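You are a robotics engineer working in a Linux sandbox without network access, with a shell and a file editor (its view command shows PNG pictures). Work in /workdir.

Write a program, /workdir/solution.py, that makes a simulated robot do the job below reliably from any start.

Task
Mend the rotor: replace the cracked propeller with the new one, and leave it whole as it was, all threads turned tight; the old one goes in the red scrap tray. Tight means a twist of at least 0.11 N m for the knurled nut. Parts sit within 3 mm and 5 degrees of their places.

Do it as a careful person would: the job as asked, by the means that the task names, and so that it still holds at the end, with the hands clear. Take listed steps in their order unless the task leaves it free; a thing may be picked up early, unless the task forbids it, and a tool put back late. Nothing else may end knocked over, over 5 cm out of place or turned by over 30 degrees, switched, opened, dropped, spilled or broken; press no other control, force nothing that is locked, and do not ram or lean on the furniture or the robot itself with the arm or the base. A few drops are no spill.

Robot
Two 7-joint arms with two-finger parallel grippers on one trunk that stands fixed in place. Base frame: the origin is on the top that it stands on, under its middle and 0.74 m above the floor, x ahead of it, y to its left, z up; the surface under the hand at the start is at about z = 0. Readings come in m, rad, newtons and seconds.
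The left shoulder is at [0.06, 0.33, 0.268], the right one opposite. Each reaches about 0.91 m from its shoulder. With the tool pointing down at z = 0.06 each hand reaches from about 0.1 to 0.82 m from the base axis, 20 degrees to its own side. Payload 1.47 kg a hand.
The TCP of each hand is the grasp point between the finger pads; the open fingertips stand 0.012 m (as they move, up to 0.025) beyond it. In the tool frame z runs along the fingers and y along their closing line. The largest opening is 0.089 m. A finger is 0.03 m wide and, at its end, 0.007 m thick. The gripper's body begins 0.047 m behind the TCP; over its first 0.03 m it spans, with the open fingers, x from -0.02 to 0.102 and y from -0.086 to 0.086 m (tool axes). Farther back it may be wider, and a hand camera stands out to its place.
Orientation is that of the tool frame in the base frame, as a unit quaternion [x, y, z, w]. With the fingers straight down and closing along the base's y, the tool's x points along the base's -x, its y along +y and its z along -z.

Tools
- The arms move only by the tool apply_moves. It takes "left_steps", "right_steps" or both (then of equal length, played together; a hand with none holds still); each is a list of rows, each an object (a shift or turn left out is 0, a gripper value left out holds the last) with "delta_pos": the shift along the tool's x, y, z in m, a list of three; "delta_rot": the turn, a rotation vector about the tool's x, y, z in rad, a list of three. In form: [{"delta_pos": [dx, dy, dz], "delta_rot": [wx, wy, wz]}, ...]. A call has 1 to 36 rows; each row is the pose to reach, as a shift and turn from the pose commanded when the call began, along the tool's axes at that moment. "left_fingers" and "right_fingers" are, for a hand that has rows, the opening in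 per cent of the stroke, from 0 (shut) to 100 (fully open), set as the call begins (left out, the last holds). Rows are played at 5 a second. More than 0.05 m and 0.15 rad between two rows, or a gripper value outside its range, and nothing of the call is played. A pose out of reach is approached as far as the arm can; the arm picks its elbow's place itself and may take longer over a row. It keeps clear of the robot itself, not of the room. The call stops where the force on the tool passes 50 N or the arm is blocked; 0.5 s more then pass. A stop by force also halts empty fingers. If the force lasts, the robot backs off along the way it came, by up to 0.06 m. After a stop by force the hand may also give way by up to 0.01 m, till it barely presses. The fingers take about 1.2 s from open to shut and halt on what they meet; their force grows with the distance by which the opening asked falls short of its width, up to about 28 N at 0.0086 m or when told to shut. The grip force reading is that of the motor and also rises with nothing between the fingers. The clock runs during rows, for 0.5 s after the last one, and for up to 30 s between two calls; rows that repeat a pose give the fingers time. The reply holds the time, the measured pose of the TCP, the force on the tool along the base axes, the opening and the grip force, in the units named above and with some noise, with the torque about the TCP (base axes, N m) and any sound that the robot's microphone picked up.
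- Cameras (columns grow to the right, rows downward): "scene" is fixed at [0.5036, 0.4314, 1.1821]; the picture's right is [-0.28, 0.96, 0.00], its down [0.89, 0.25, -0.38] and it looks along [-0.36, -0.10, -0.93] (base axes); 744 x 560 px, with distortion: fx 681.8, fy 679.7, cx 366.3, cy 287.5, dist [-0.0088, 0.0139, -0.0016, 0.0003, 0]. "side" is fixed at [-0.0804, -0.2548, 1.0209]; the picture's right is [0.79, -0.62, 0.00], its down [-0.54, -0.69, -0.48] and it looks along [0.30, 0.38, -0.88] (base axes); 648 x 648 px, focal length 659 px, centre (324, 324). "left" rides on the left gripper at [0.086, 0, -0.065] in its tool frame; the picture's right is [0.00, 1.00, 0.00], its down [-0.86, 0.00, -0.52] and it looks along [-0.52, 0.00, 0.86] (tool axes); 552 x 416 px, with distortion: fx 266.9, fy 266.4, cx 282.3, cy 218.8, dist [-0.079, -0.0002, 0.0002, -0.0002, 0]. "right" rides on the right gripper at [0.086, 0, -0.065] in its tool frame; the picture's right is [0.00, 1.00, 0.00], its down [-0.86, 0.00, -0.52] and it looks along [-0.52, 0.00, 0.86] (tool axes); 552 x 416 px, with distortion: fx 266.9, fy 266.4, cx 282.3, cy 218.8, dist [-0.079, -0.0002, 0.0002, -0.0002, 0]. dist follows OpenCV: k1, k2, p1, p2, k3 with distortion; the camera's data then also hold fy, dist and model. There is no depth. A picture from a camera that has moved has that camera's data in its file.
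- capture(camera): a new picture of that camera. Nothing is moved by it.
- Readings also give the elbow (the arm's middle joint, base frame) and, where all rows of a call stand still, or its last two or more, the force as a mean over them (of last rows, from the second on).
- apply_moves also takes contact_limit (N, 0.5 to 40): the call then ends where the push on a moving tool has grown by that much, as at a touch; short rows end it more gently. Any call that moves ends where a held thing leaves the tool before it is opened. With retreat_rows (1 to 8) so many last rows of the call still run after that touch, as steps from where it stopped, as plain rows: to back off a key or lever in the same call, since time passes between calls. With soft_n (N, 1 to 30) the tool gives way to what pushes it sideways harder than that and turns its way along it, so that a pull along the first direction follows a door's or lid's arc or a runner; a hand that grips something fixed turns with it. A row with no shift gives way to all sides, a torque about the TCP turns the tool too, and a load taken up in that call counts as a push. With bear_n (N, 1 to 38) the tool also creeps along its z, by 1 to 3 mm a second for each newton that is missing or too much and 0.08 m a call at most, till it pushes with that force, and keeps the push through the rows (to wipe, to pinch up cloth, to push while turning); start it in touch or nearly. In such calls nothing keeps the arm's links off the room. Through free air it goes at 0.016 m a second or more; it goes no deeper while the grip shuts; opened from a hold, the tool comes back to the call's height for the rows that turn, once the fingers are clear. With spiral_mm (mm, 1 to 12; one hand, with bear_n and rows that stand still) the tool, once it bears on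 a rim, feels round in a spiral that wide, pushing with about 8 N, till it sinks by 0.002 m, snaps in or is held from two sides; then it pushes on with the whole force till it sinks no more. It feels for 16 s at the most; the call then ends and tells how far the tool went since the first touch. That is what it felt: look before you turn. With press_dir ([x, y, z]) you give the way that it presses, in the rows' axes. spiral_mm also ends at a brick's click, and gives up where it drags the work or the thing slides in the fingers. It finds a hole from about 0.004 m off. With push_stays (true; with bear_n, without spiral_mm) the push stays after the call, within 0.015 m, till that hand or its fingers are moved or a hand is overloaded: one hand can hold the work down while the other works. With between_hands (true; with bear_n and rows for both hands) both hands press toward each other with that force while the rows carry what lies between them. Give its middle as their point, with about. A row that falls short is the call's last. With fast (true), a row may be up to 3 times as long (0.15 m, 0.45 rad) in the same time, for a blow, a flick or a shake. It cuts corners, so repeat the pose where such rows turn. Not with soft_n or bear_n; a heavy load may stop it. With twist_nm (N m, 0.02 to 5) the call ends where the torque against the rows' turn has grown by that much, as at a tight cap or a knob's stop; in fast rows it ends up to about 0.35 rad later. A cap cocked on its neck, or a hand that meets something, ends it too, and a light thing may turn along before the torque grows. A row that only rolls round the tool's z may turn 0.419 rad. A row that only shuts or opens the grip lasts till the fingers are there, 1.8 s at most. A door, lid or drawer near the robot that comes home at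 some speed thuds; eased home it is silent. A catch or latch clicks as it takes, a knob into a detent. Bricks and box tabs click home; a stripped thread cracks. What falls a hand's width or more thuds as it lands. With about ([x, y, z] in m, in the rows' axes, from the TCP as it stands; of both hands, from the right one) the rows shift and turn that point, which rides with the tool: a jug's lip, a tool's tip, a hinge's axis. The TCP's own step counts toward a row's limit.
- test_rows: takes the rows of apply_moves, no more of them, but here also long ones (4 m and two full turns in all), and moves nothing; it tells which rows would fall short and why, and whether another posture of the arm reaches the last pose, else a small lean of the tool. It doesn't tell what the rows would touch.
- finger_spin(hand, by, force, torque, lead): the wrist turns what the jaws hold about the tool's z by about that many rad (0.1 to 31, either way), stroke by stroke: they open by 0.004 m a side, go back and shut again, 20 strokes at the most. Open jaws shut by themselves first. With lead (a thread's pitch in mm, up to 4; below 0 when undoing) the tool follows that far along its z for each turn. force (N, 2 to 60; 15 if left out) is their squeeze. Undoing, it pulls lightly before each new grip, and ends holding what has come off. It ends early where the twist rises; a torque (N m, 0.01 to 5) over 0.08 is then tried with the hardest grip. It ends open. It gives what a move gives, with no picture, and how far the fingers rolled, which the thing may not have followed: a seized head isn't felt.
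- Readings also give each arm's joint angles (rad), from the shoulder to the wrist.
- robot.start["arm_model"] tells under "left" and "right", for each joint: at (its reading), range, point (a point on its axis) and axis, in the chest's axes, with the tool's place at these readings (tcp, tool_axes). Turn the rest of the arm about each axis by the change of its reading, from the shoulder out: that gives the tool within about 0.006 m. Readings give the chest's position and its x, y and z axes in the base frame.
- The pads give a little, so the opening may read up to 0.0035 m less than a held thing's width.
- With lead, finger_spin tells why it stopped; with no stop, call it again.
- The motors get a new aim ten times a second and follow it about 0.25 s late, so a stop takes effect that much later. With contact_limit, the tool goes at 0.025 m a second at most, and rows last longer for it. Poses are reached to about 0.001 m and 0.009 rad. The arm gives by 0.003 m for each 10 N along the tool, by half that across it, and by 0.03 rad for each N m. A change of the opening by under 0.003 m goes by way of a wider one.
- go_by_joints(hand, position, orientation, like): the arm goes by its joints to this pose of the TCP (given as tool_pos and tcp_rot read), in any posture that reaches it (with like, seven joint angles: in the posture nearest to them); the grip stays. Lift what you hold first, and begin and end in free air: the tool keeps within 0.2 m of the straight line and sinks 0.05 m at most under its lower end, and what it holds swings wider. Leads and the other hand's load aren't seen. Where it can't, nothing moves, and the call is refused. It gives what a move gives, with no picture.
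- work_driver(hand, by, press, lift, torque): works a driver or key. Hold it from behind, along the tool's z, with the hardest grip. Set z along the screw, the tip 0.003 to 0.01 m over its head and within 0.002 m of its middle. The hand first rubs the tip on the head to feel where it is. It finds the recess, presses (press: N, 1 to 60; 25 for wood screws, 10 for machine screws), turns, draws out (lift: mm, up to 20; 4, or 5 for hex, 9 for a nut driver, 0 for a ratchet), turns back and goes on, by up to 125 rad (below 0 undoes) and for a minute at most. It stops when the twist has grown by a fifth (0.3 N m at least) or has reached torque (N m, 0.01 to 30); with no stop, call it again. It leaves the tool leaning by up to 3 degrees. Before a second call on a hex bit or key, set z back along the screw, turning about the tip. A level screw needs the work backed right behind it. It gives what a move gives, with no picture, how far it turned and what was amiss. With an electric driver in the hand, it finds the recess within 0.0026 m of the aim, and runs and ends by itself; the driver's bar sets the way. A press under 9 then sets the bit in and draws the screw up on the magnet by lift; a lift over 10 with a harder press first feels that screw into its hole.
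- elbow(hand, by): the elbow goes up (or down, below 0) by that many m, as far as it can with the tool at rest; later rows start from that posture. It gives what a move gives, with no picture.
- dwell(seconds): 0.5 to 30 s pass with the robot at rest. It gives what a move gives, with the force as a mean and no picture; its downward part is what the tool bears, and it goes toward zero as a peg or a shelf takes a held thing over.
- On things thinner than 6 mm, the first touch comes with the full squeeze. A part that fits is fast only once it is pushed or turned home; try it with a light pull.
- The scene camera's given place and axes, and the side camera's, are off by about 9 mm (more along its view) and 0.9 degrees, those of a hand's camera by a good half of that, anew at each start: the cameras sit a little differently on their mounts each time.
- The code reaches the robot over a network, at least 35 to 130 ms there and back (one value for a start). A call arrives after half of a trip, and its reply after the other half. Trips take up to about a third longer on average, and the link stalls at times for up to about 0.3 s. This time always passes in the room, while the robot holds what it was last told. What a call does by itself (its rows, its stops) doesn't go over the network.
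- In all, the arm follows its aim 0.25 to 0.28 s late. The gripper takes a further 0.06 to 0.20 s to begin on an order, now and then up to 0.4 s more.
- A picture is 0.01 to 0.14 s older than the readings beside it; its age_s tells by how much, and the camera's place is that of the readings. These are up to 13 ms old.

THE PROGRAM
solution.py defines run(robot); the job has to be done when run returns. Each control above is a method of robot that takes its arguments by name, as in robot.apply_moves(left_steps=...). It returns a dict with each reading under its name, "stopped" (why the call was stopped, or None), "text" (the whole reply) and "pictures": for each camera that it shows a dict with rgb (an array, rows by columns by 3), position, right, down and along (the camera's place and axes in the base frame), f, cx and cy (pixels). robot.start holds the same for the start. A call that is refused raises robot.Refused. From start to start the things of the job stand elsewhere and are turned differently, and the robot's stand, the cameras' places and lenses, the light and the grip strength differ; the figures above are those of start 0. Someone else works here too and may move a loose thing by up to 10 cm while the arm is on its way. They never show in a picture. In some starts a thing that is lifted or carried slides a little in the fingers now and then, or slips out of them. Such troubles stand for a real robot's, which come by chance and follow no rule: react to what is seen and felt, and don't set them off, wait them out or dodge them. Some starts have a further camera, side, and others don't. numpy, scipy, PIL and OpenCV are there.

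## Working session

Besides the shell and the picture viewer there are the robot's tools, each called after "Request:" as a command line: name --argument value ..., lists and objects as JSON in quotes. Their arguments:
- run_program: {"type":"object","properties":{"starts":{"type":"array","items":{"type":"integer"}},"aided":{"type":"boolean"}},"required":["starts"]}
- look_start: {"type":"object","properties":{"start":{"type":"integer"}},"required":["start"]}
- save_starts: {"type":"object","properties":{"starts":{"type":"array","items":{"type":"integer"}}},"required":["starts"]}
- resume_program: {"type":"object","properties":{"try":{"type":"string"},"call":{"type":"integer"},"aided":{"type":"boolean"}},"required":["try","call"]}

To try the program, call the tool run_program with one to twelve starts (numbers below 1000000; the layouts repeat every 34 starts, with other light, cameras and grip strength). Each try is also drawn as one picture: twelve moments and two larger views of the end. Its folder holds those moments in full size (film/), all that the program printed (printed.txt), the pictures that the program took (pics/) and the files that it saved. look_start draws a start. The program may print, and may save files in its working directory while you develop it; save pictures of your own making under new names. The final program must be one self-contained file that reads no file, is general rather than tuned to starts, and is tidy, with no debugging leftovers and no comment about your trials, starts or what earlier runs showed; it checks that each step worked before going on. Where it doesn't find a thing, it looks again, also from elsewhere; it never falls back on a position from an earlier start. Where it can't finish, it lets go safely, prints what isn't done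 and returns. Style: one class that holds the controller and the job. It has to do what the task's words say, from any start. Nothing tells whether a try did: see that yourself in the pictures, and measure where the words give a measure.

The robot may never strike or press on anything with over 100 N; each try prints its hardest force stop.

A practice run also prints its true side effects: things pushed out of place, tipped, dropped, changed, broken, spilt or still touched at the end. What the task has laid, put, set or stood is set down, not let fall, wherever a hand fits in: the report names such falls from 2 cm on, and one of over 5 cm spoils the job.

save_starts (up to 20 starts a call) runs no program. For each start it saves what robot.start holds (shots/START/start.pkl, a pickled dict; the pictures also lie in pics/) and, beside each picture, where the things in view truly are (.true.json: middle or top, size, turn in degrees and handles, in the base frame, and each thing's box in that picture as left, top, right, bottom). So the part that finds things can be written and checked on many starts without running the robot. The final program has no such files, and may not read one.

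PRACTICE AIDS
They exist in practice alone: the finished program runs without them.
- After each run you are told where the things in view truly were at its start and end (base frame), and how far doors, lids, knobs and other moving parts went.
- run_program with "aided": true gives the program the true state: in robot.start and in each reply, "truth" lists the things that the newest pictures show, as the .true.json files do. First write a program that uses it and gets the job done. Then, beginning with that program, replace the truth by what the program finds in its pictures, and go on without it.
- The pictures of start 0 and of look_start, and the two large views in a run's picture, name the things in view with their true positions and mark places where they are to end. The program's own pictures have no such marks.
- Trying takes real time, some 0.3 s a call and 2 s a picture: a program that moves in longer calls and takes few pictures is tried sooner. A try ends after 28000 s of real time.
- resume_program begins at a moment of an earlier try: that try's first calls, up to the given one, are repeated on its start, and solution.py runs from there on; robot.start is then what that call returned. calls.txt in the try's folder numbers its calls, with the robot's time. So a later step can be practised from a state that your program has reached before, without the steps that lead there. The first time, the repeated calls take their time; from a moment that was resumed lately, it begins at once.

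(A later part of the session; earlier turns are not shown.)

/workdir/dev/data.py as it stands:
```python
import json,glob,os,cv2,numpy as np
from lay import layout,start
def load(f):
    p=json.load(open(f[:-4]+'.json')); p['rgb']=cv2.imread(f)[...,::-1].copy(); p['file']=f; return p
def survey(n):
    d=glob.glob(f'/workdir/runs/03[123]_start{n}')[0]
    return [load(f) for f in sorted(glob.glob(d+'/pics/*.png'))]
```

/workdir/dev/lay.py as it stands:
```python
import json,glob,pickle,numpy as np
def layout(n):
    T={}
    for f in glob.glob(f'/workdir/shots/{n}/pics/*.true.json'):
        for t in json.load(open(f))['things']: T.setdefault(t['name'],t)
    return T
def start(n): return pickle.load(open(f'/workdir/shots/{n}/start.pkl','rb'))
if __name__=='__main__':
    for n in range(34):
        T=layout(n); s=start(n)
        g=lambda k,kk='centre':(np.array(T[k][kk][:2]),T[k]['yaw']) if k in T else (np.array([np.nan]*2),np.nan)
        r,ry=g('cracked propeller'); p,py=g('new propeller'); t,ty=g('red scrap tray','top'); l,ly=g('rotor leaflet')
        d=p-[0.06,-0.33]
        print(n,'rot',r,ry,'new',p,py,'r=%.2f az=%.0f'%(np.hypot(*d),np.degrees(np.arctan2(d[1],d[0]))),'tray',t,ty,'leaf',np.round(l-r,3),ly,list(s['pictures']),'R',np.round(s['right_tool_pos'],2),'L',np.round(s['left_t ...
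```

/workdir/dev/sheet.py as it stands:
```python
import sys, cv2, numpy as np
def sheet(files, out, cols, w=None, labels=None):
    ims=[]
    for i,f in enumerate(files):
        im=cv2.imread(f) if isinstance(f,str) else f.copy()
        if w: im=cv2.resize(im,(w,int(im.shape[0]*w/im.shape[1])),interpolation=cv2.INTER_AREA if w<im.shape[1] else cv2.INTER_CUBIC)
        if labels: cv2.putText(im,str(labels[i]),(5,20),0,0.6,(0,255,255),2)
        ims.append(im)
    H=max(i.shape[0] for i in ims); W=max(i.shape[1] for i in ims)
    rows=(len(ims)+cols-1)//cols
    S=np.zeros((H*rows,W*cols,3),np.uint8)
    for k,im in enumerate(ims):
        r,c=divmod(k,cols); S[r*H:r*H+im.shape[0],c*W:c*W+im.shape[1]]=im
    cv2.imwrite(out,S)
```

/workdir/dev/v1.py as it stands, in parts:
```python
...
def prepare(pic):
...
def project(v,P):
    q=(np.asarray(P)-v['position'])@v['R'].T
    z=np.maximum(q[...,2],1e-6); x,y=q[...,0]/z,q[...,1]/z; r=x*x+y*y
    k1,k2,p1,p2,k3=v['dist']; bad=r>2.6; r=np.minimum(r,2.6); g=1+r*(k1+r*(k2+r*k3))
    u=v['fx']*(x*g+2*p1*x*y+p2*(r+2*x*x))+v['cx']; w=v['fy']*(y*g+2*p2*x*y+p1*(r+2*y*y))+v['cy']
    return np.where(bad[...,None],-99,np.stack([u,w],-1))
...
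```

View /tmp/h.png

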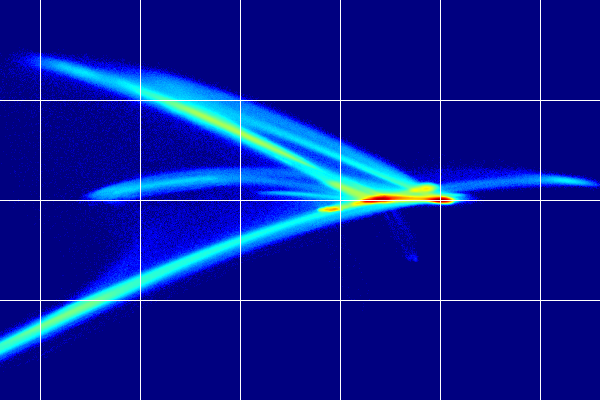

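View /tmp/a.png

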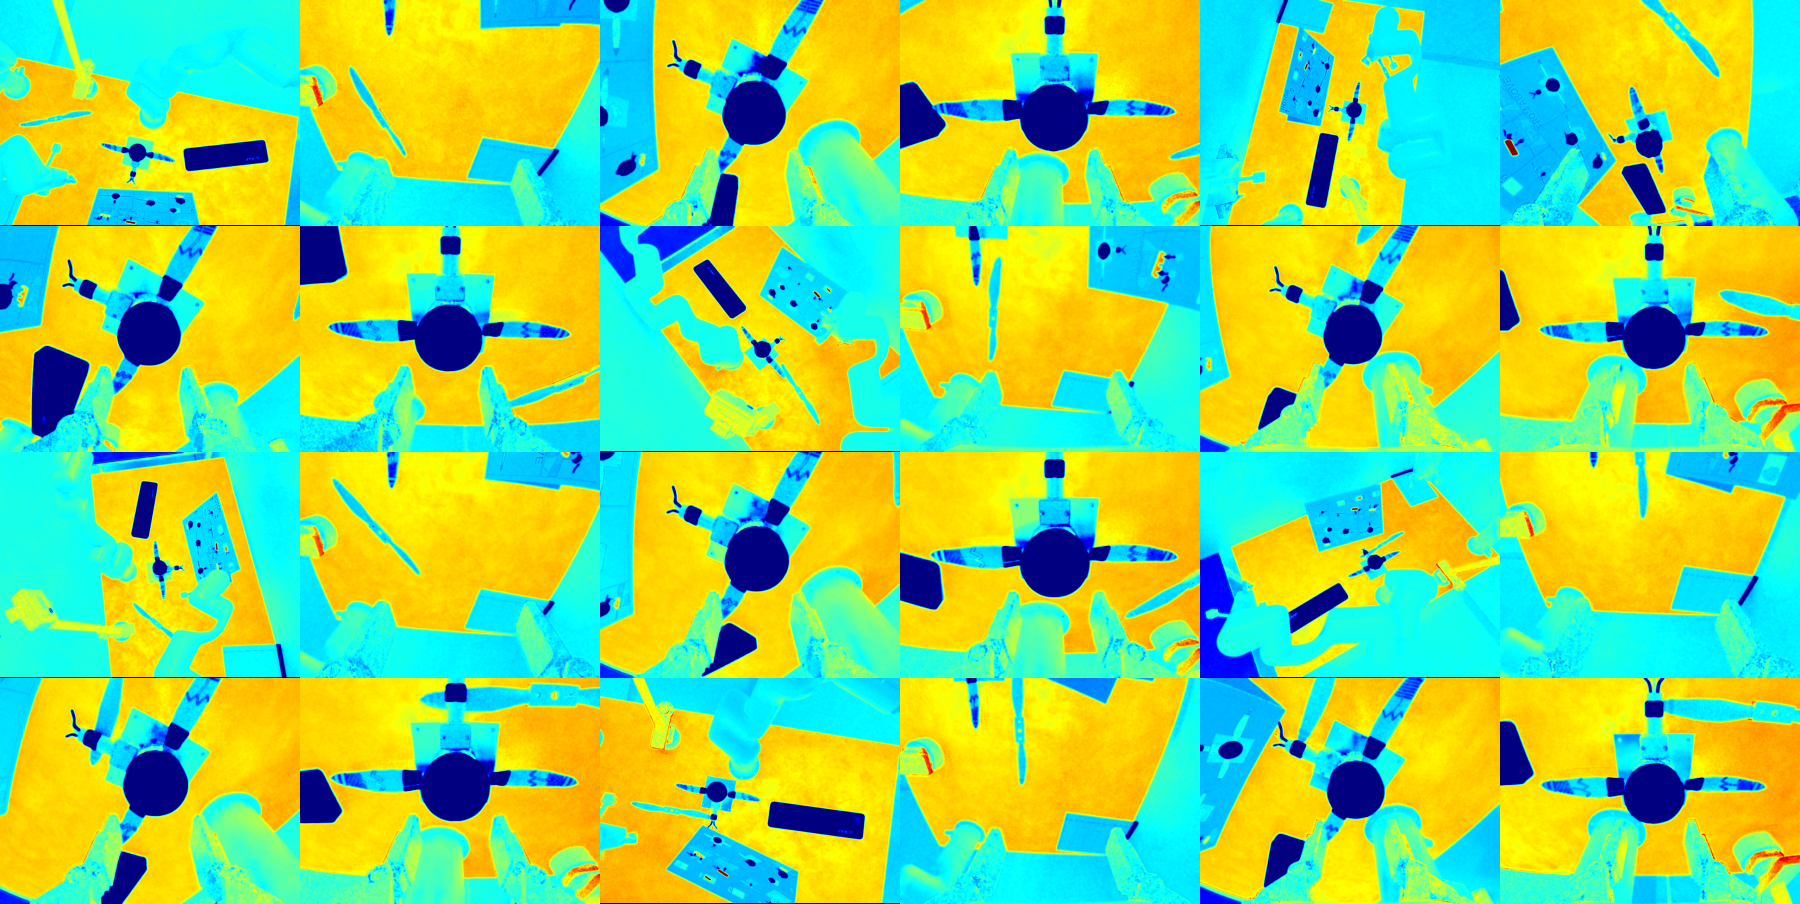

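```bash
cd /workdir/dev; cat > v2.py <<'EOF'
from v1 import *
import time
from scipy import ndimage as ndi
def sample(v,img,P,fill=0):
    uv=project(v,P).astype(np.float32)
    return cv2.remap(img,uv[...,0],uv[...,1],cv2.INTER_LINEAR,borderValue=fill)
def bench(v):
    a,b,l=np.moveaxis(v['abl'],-1,0)
    m=((abs(a)<0.12)&(abs(b)<0.06)&(l>-0.9)).astype(np.uint8)
    m=cv2.morphologyEx(m,cv2.MORPH_OPEN,np.ones((3,3)))
    n,lab,st,_=cv2.connectedComponentsWithStats(m)
    return (m*(st[:,4]>1500)[lab]).astype(np.uint8)
def red(v):
    a,b,l=np.moveaxis(v['abl'],-1,0)
    return ((a<-0.7)&(b<0.2*a+0.0)&(l>-1.6)).astype(np.uint8)
def carve(V,c):
    g=np.arange(-0.7,0.701,0.01); X,Y=np.meshgrid(c[0]+g,c[1]+g,indexing='ij')
    zs=np.arange(0,0.29,0.04); free=np.zeros((len(zs),)+X.shape,bool)
    for v in V:
        m=bench(v)|red(v)
        for k,z in enumerate(zs): free[k]|=sample(v,m,np.stack([X,Y,0*X+z],-1))>0
    return zs,free
if __name__=='__main__':
    ims=[]
    for n in range(34):
        P=survey(n); V=[prepare(p) for p in P]; T=layout(n); c=np.array(T['cracked propeller']['centre'][:2])
        t=time.time(); zs,free=carve(V[:11],c)
        H=np.max(~free*(zs[:,None,None]+0.04),0)
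        im=cv2.applyColorMap((H/0.32*255).astype(np.uint8),cv2.COLORMAP_JET); im=cv2.resize(im,None,fx=2.3,fy=2.3,interpolation=0)
        if 'rotor leaflet' in T:
            L=T['rotor leaflet']; a=np.radians(L['yaw']); u=np.array([np.cos(a),np.sin(a)]); w=np.array([-u[1],u[0]])
            q=np.array([L['centre'][:2]+i*u*0.21+j*w*0.0965 for i,j in((1,1),(1,-1),(-1,-1),(-1,1))])
            cv2.polylines(im,[((q-c+0.705)[:,::-1]*230).astype(np.int32)],True,(255,255,255))
            d=c-L['centre'][:2]; print(n,L['size'],'dist %.3f'%np.hypot(max(0,abs(d@u)-0.21),max(0,abs(d@w)-0.0965)),end='; ')
        ims.append(im[::-1,::-1].copy())
    sheet(ims,'/tmp/a.png',6,None,list(range(34)))
EOF
python3 v2.py
```

```text
0 [0.42, 0.193, 0.265] dist 0.178; 1 [0.42, 0.193, 0.265] dist 0.166; 2 [0.42, 0.193, 0.265] dist 0.172; 3 [0.42, 0.193, 0.265] dist 0.237; 4 [0.42, 0.193, 0.265] dist 0.146; 5 [0.42, 0.193, 0.265] dist 0.158; 6 [0.42, 0.193, 0.265] dist 0.154; 7 [0.42, 0.193, 0.265] dist 0.215; 8 [0.42, 0.193, 0.265] dist 0.206; 9 [0.42, 0.193, 0.265] dist 0.165; 10 [0.42, 0.193, 0.265] dist 0.212; 11 [0.42, 0.193, 0.265] dist 0.161; 12 [0.42, 0.193, 0.265] dist 0.174; 13 [0.42, 0.193, 0.265] dist 0.224; 14 [0.42, 0.193, 0.265] dist 0.229; 15 [0.42, 0.193, 0.265] dist 0.229; 16 [0.42, 0.193, 0.265] dist 0.184; 17 [0.42, 0.193, 0.265] dist 0.246; 18 [0.42, 0.193, 0.265] dist 0.225; 19 [0.42, 0.193, 0.265] dist 0.233; 20 [0.42, 0.193, 0.265] dist 0.198; 21 [0.42, 0.193, 0.265] dist 0.181; 22 [0.42, 0.193, 0.265] dist 0.167; 24 [0.42, 0.193, 0.265] dist 0.193; 25 [0.42, 0.193, 0.265] dist 0.238; 26 [0.42, 0.193, 0.265] dist 0.227; 27 [0.42, 0.193, 0.265] dist 0.195; 28 [0.42, 0.193, 0.265] dist 0.244; 29 [0.42, 0.193, 0.265] dist 0.197; 30 [0.42, 0.193, 0.265] dist 0.165; 31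 [0.42, 0.193, 0.265] dist 0.230; 32 [0.42, 0.193, 0.265] dist 0.182; 33 [0.42, 0.193, 0.265] dist 0.140; 
```

View /tmp/a.png

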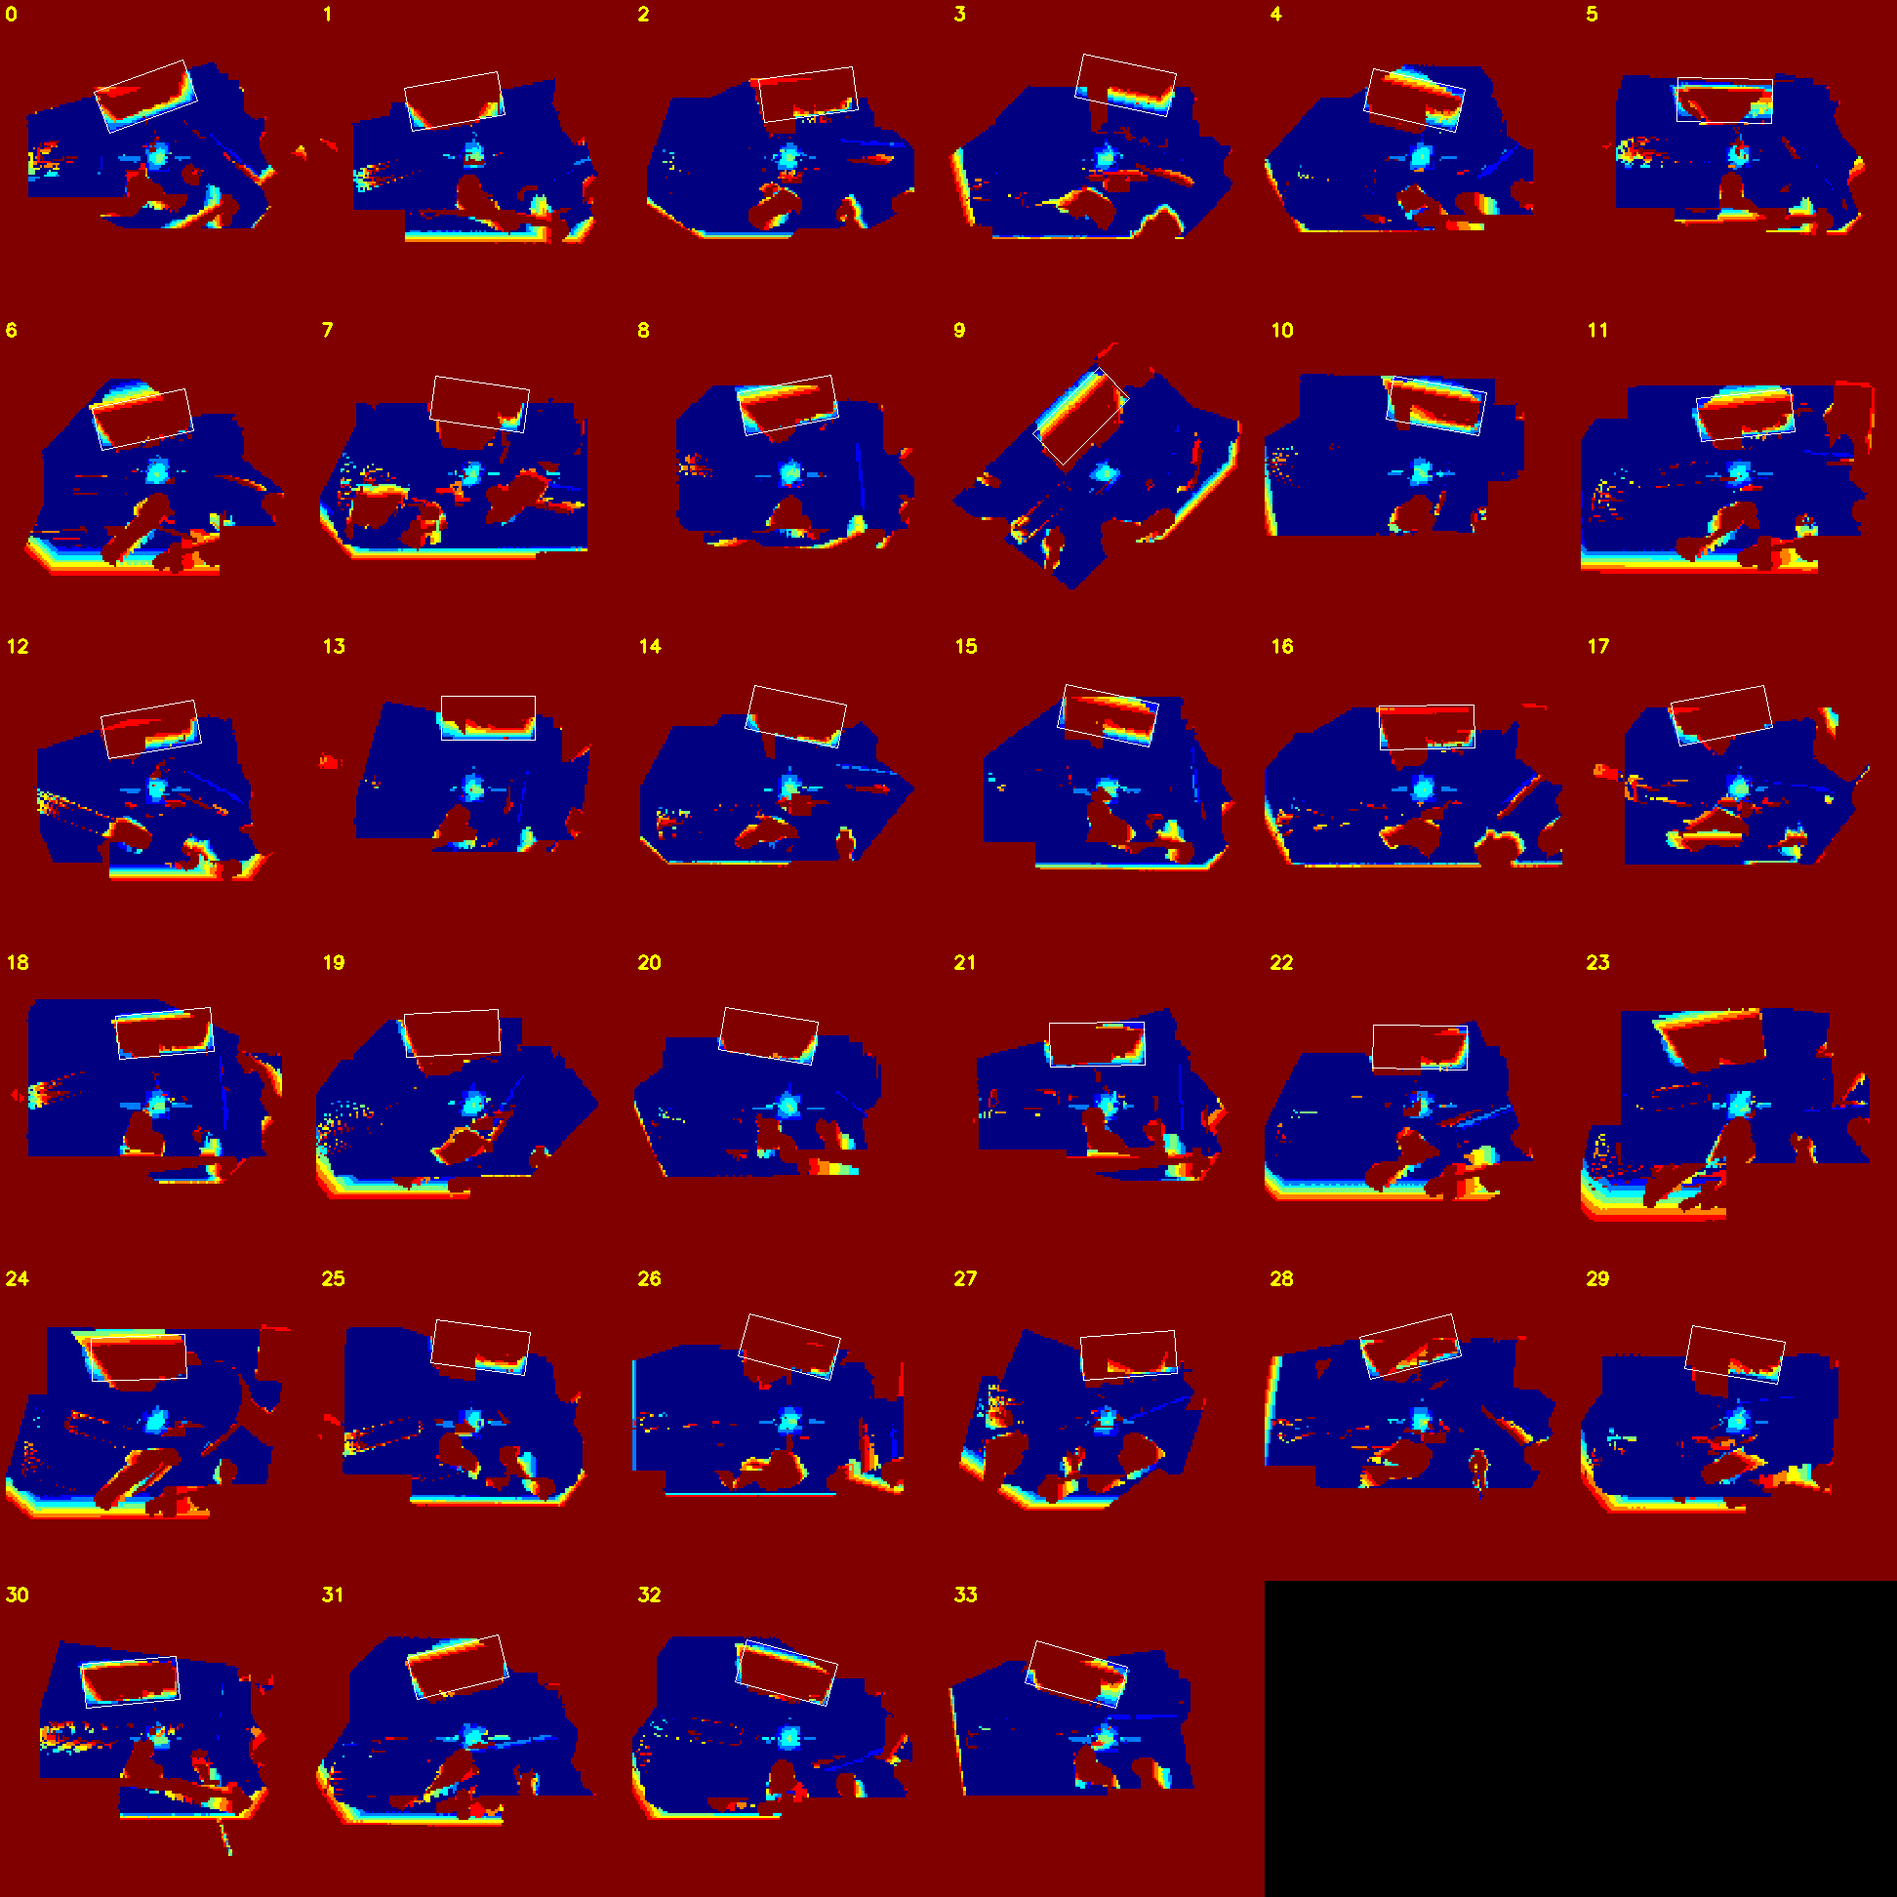

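```bash
cd /workdir/dev; python3 -c "
from sheet import *
import glob,os
fs=[f for d in ('015','021','023','029') for f in sorted(glob.glob(f'../runs/{d}_start1/pics/*_right.png')) if '/000_' not in f]
print(len(fs))
sheet(fs,'/tmp/a.png',5,390,[f[8:11]+'/'+os.path.basename(f)[:3] for f in fs])"
```

```text
37
```

View /tmp/a.png

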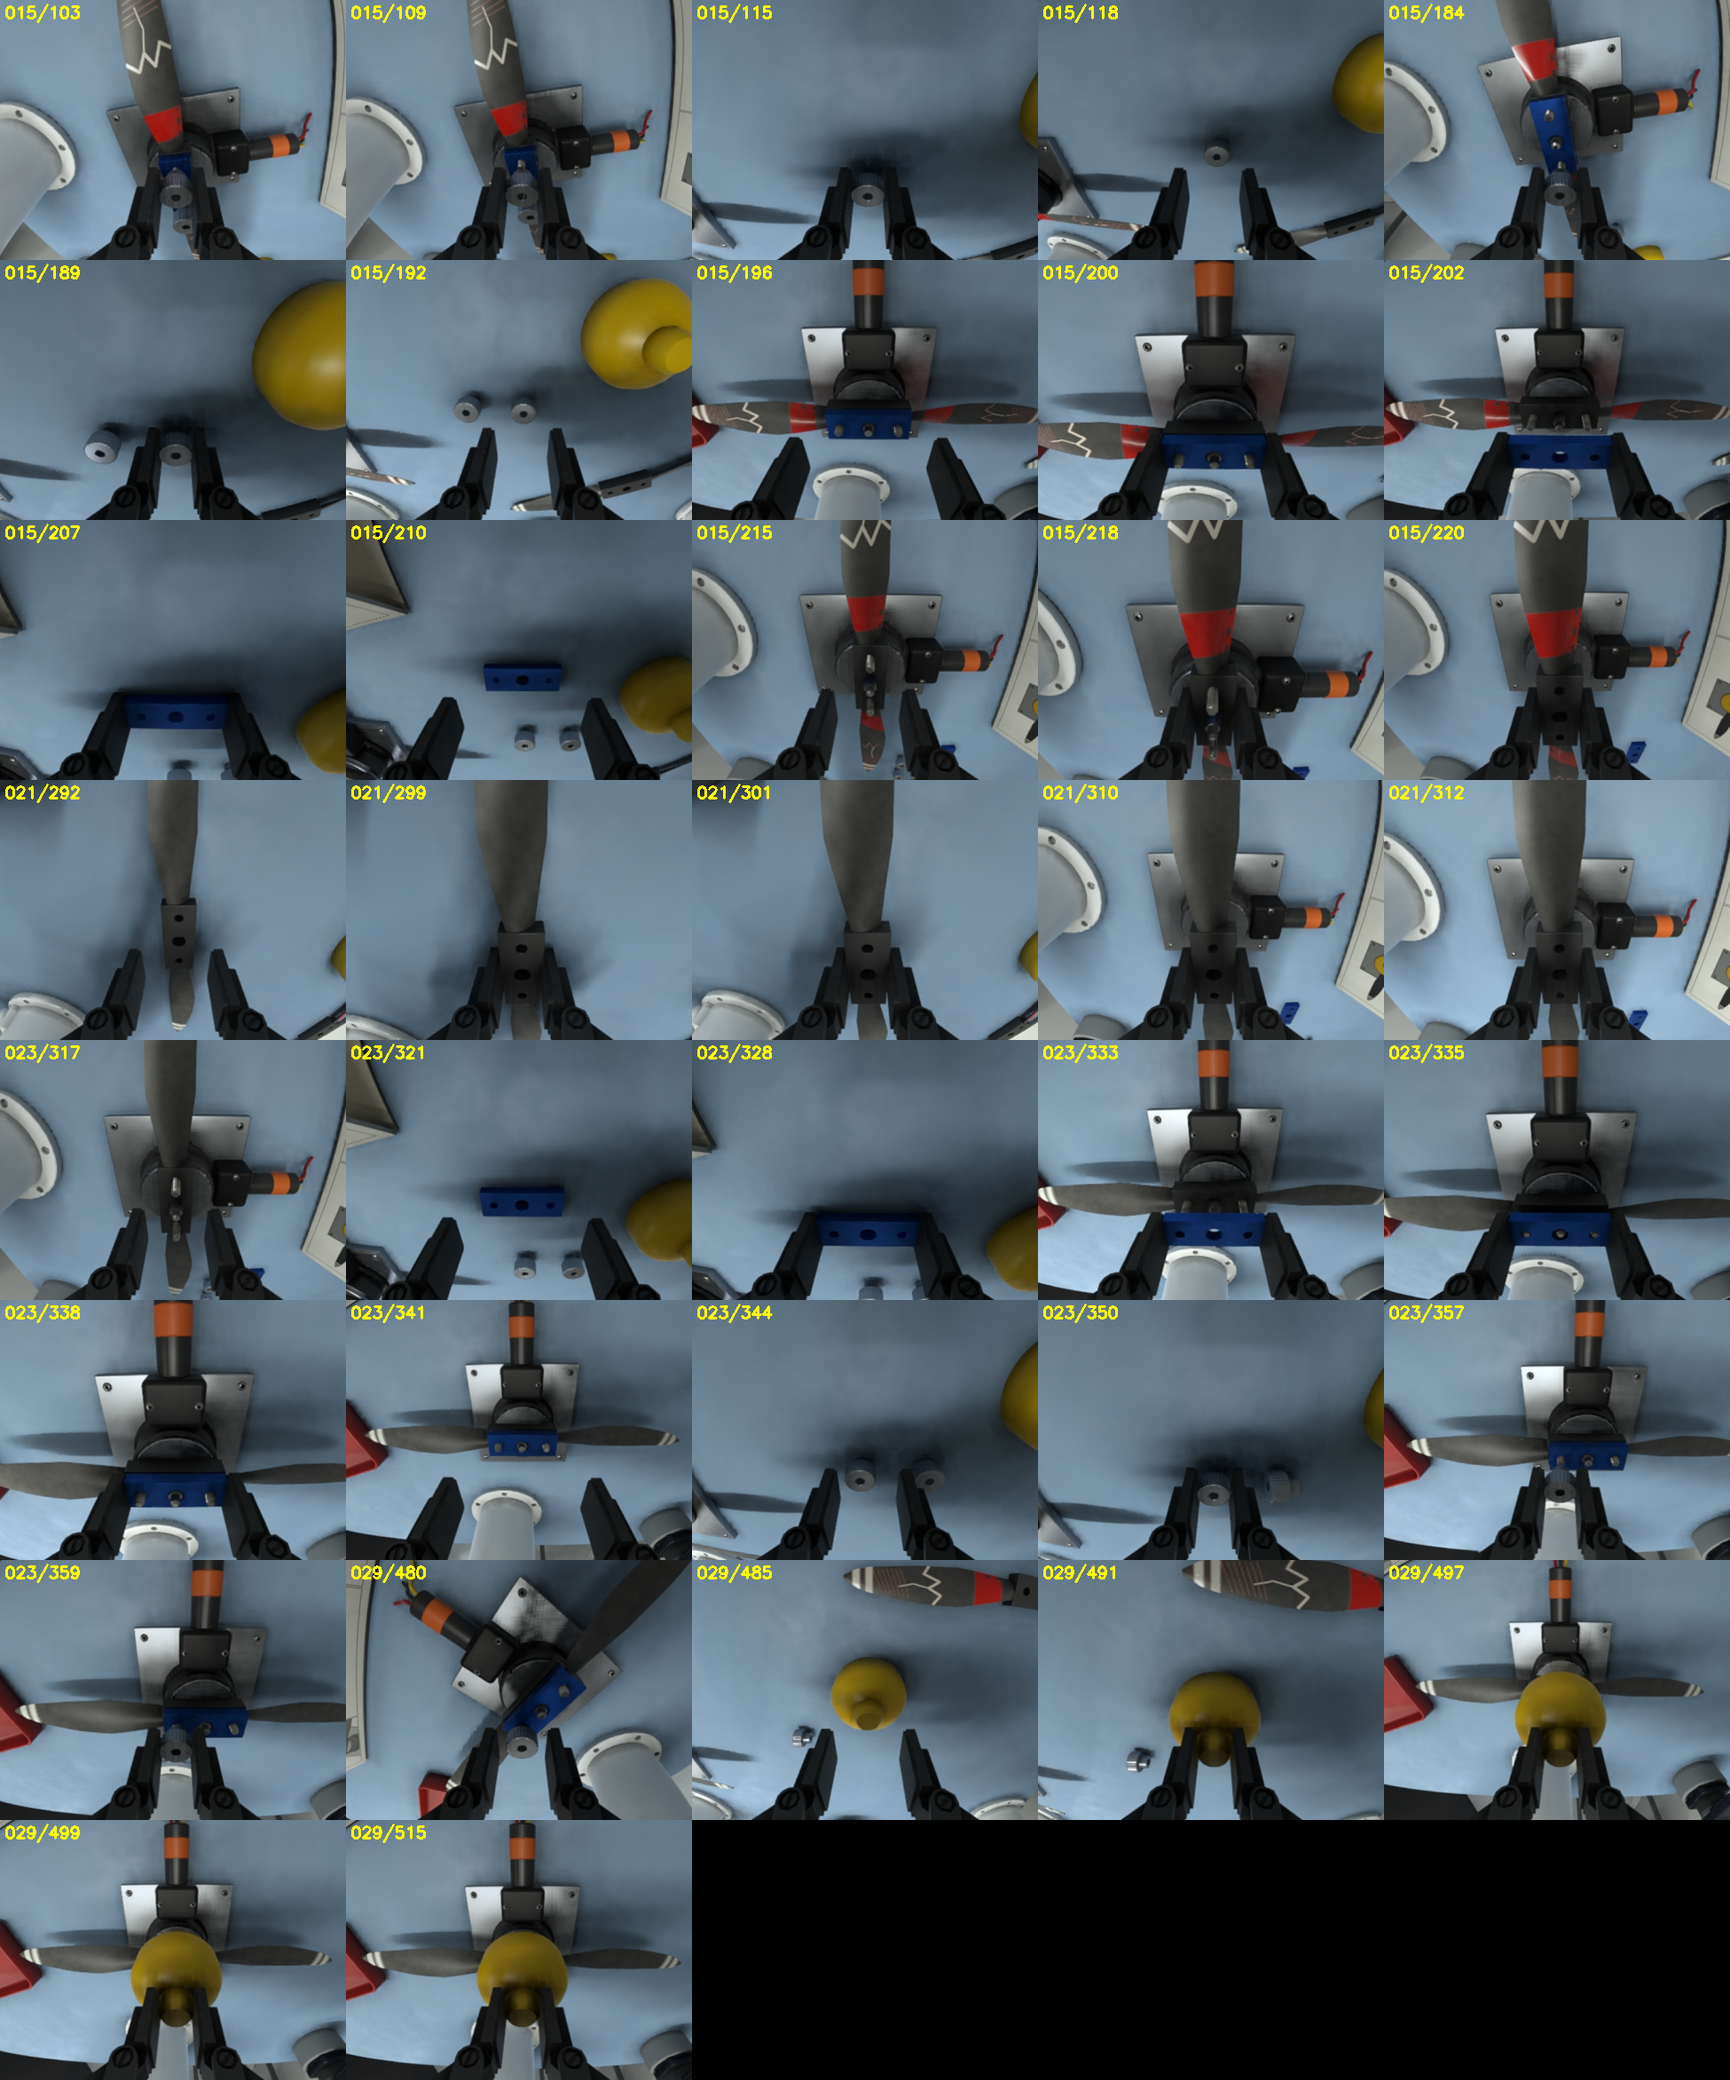

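```bash
cd /workdir/dev; cat > v3.py <<'EOF'
from v2 import *
def top(v,img,c,z,half,cell):
    g=np.arange(-round(half/cell),round(half/cell)+1)*cell; X,Y=np.meshgrid(c[0]+g,c[1]+g,indexing='ij')
    return sample(v,img,np.stack([X,Y,0*X+z],-1))
def axis(v):
    # tool axis from camera pose (upright tool)
    h=-v['along'][:2]/np.linalg.norm(v['along'][:2]); return v['position'][:2]-0.086*h, v['position'][2]-0.065
def pit(l,cell,r=0.0075):
    g=np.arange(-round(r/cell)-1,round(r/cell)+2)*cell; d=np.hypot(*np.meshgrid(g,g))
    s=cv2.GaussianBlur(l,(0,0),0.0009/cell)
    return cv2.erode(s,(abs(d-r)<cell*0.7).astype(np.uint8))-s
if __name__=='__main__':
    ims=[]
    for d,k,z in(('015',103,None),('015',115,0.019),('015',118,0.019),('015',189,0.019),('015',192,0.019),('023',344,0.019),('023',357,None),('029',480,0.0825),('021',292,0.013),('021',301,-0.0137),('021',310,-0.0137),('015',220,-0.0137)):
        v=prepare(load(f'../runs/{d}_start1/pics/{k}_right.png')); c,tz=axis(v)
        z=tz-0.014 if z is None else tz+z if z<0 else z
        l=top(v,np.ascontiguousarray(v['abl'][...,2]),c,z,0.04,0.00025); rgb=top(v,v['rgb'],c,z,0.04,0.00025)
        p=pit(l,0.00025)
        print(d,k,round(tz,4),p.max())
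        ims+=[np.clip(rgb[...,::-1]*2.0,0,255).astype(np.uint8),cv2.applyColorMap(np.clip(p*250,0,255).astype(np.uint8),cv2.COLORMAP_JET)]
    sheet(ims,'/tmp/a.png',6)
EOF
python3 v3.py; cat ../runs/015_start1/pics/103_right.json; ls ../runs/015_start1/pics | head -20
```

```text
015 103 0.1012 0.8550702
015 115 0.0325 1.0008435
015 118 0.0717 1.1205708
015 189 0.0324 1.1112242
015 192 0.0735 1.0334567
023 344 0.0439 0.9682692
023 357 0.114 1.4687412
029 480 0.1022 1.350055
021 292 0.0617 1.4780879
021 301 0.0671 1.2945457
021 310 0.1107 1.2679696
015 220 0.1088 1.1372797
{"position": [0.2599, 0.4073, 0.1662], "right": [0.9838, -0.179, -0.0001], "down": [-0.1536, -0.8447, 0.5127], "along": [-0.0919, -0.5045, -0.8586], "f": 266.9, "cx": 282.3, "cy": 218.8, "fy": 266.4, "dist": [-0.079, -0.0002, 0.0002, -0.0002, 0], "model": "radial", "age_s": 0.044}103_right.json
103_right.png
109_right.json
109_right.png
115_right.json
115_right.png
118_right.json
118_right.png
184_right.json
184_right.png
189_right.json
189_right.png
192_right.json
192_right.png
196_right.json
196_right.png
200_right.json
200_right.png
202_right.json
202_right.png
```

View /tmp/a.png

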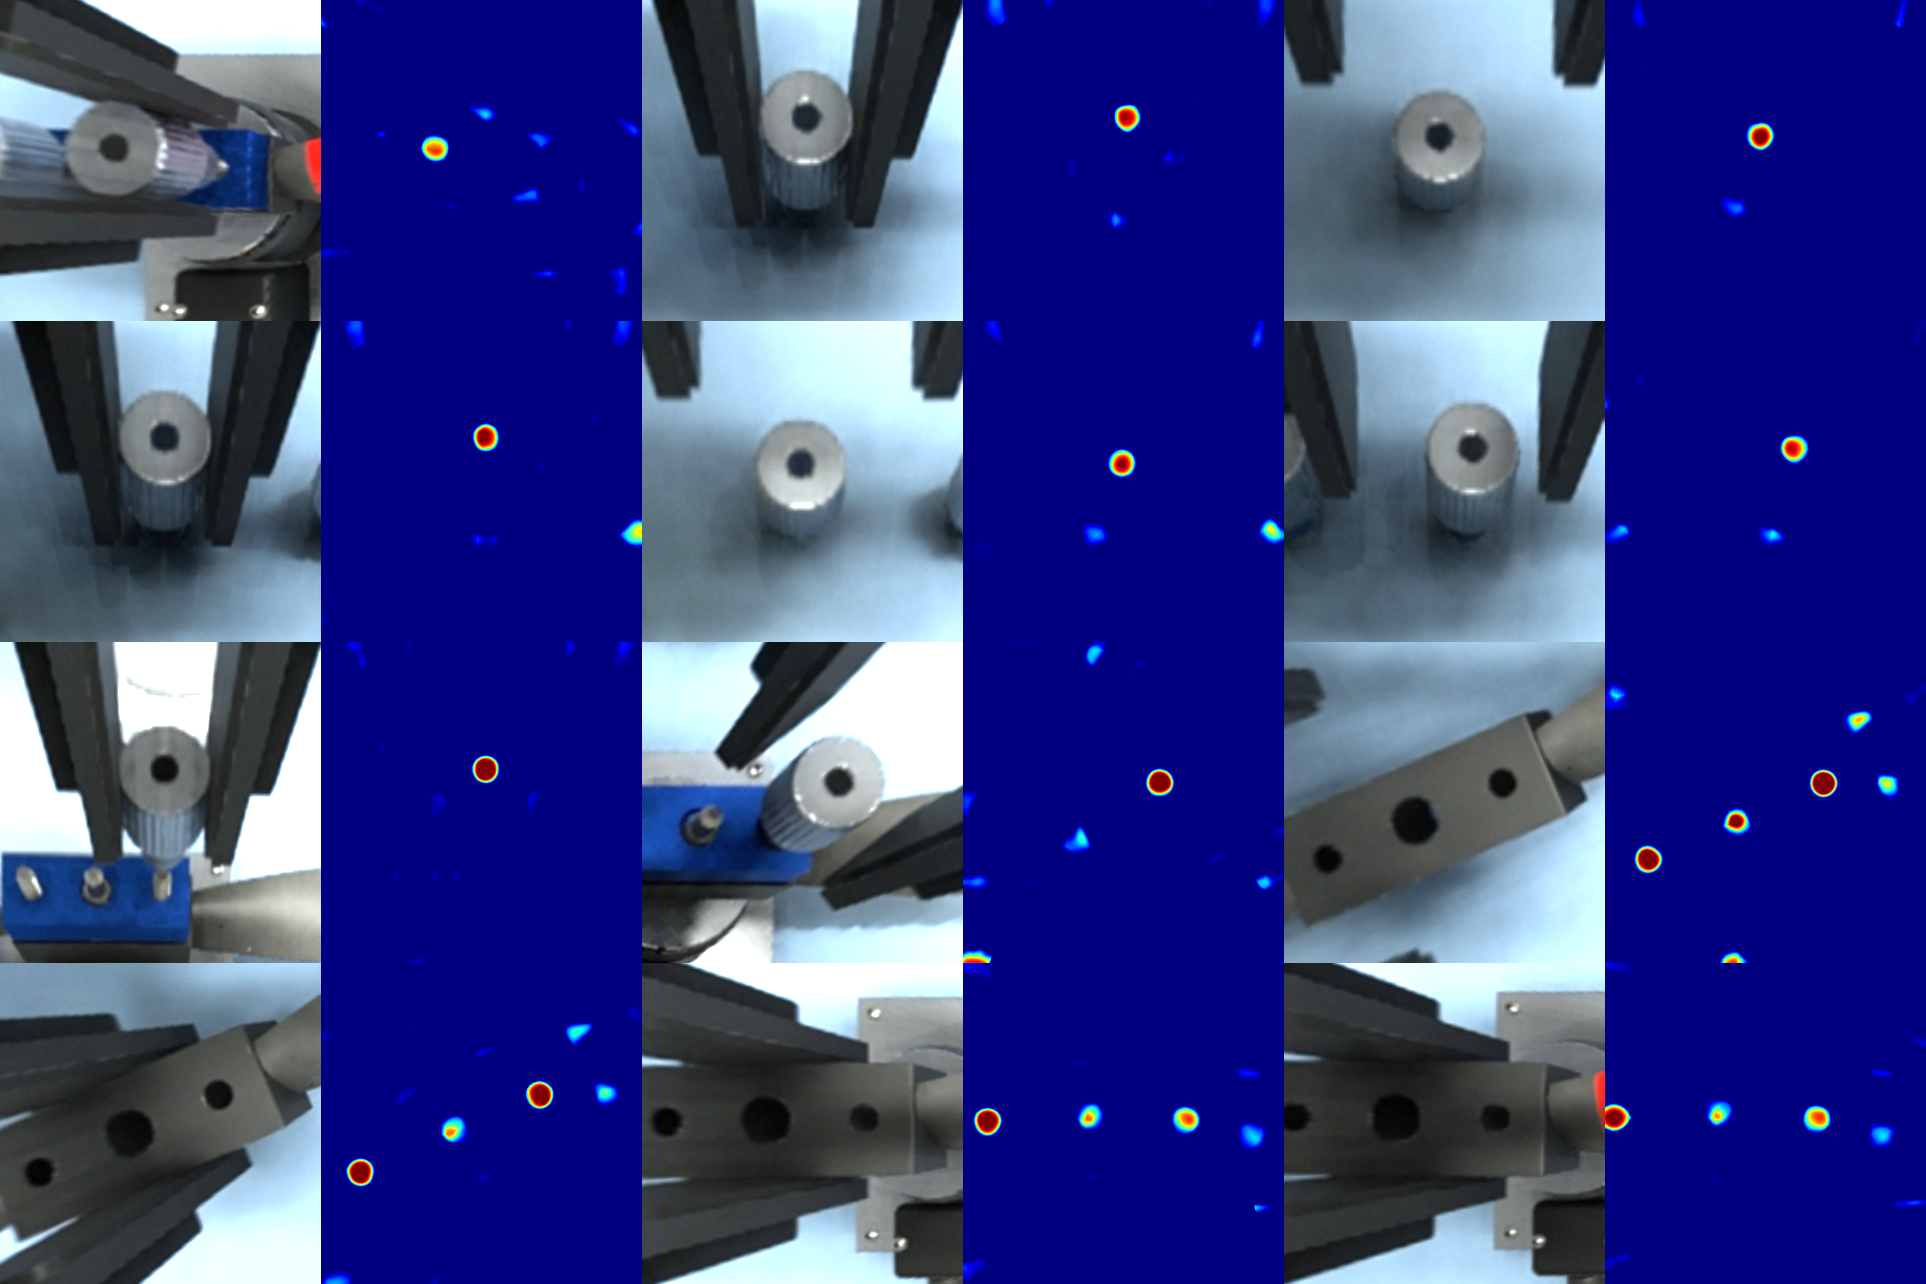

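```bash
cd /workdir/dev; python3 -c "
from data import *; from sheet import *
ims=[]
for n in (7,27,9):
    s=start(n); print(n,s['left_tool_pos'],s['left_joint angles'],s['right_tool_pos'])
    P=survey(n); S=[p for p in P if 'scene' in p['file']]
    ims+=[S[0]['rgb'][...,::-1].copy(),S[2]['rgb'][...,::-1].copy(),P[3]['rgb'][:560,:,::-1].copy(),P[0]['rgb'][...,::-1].copy()]
sheet(ims,'/tmp/a.png',4,480)
for h in ('left','right'):
    m=s['arm_model'][h]; print(h,m['at'],m['range'],np.round(m['axis'],2).tolist())
print([ (n,np.round(start(n)['left_tool_pos'],2).tolist()) for n in range(34)])
"; ls ../runs/031_start9 ../runs/031_start9/film
```

```text
7 [0.3162, -0.0519, 0.4003] [0.789, -0.033, 0.187, 1.583, 0.005, 1.592, -2.166] [0.3942, -0.5052, 0.2978]
27 [0.319, -0.029, 0.3749] [0.588, -0.117, 0.33, 1.74, 0.038, 1.511, -2.229] [0.3601, -0.3855, 0.3367]
9 [0.3838, -0.0765, 0.3036] [0.726, 0.141, 0.187, 1.655, -0.026, 1.347, -2.225] [0.4044, -0.4265, 0.3191]
left [0.72658, 0.14172, 0.1864, 1.6551, -0.02688, 1.34722, -2.2246] [[-3.05433, 3.05433], [-2.02458, 2.05949], [-3.05433, 3.05433], [-0.05236, 3.15905], [-3.05433, 3.05433], [-1.65806, 3.10669], [-3.05433, 3.05433]] [[0.0, 0.0, -1.0], [0.66, 0.75, 0.0], [-0.11, 0.09, -0.99], [0.79, 0.61, -0.03], [-0.59, 0.77, 0.22], [0.79, 0.61, 0.0], [-0.0, 0.0, 1.0]]
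right [-0.9711, -0.50056, 0.54716, 2.17381, 0.25569, 1.41005, 2.61974] [[-3.05433, 3.05433], [-2.02458, 2.05949], [-3.05433, 3.05433], [-0.05236, 3.15905], [-3.05433, 3.05433], [-1.65806, 3.10669], [-3.05433, 3.05433]] [[0.0, 0.0, 1.0], [0.83, 0.56, 0.0], [-0.27, 0.4, 0.88], [0.45, 0.86, -0.25], [0.86, -0.49, -0.16], [0.5, 0.87, 0.0], [0.0, -0.0, -1.0]]
[(0, [0.36, 0.43, 0.35]), (1, [0.37, 0.44, 0.4]), (2, [0.35, 0.46, 0.39]), (3, [0.4, 0.42, 0.3]), (4, [0.36, 0.52, 0.4]), (5, [0.37, 0.48, 0.33]), (6, [0.42, 0.49, 0.32]), (7, [0.32, -0.05, 0.4]), (8, [0.41, 0.46, 0.39]), (9, [0.38, -0.08, 0.3]), (10, [0.3, 0.43, 0.4]), (11, [0.36, 0.38, 0.35]), (12, [0.38, 0.42, 0.31]), (13, [0.38, 0.53, 0.37]), (14, [0.39, 0.51, 0.37]), (15, [0.19, 0.71, 0.39]), (16, [0.36, 0.49, 0.37]), (17, [0.37, 0.44, 0.35]), (18, [0.38, 0.42, 0.33]), (19, [0.36, 0.53, 0.31]), (20, [0.41, 0.45, 0.3]), (21, [0.19, 0.71, 0.31]), (22, [0.37, 0.55, 0.38]), (23, [0.19, 0.71, 0.31]), (24, [0.4, 0.42, 0.32]), (25, [0.34, 0.37, 0.4]), (26, [0.31, 0.34, 0.4]), (27, [0.32, -0.03, 0.37]), (28, [0.37, 0.45, 0.32]), (29, [0.38, 0.46, 0.4]), (30, [0.4, 0.53, 0.38]), (31, [0.41, 0.5, 0.29]), (32, [0.43, 0.44, 0.35]), (33, [0.38, 0.47, 0.36])]
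../runs/031_start9:
calls.txt
film
film.png
pics
printed.txt
solution.py

../runs/031_start9/film:
00_0s.png
01_4s.png
02_10s.png
03_10s.png
04_16s.png
05_17s.png
06_22s.png
07_27s.png
08_32s.png
09_32s.png
10_33s.png
11_33s.png
```

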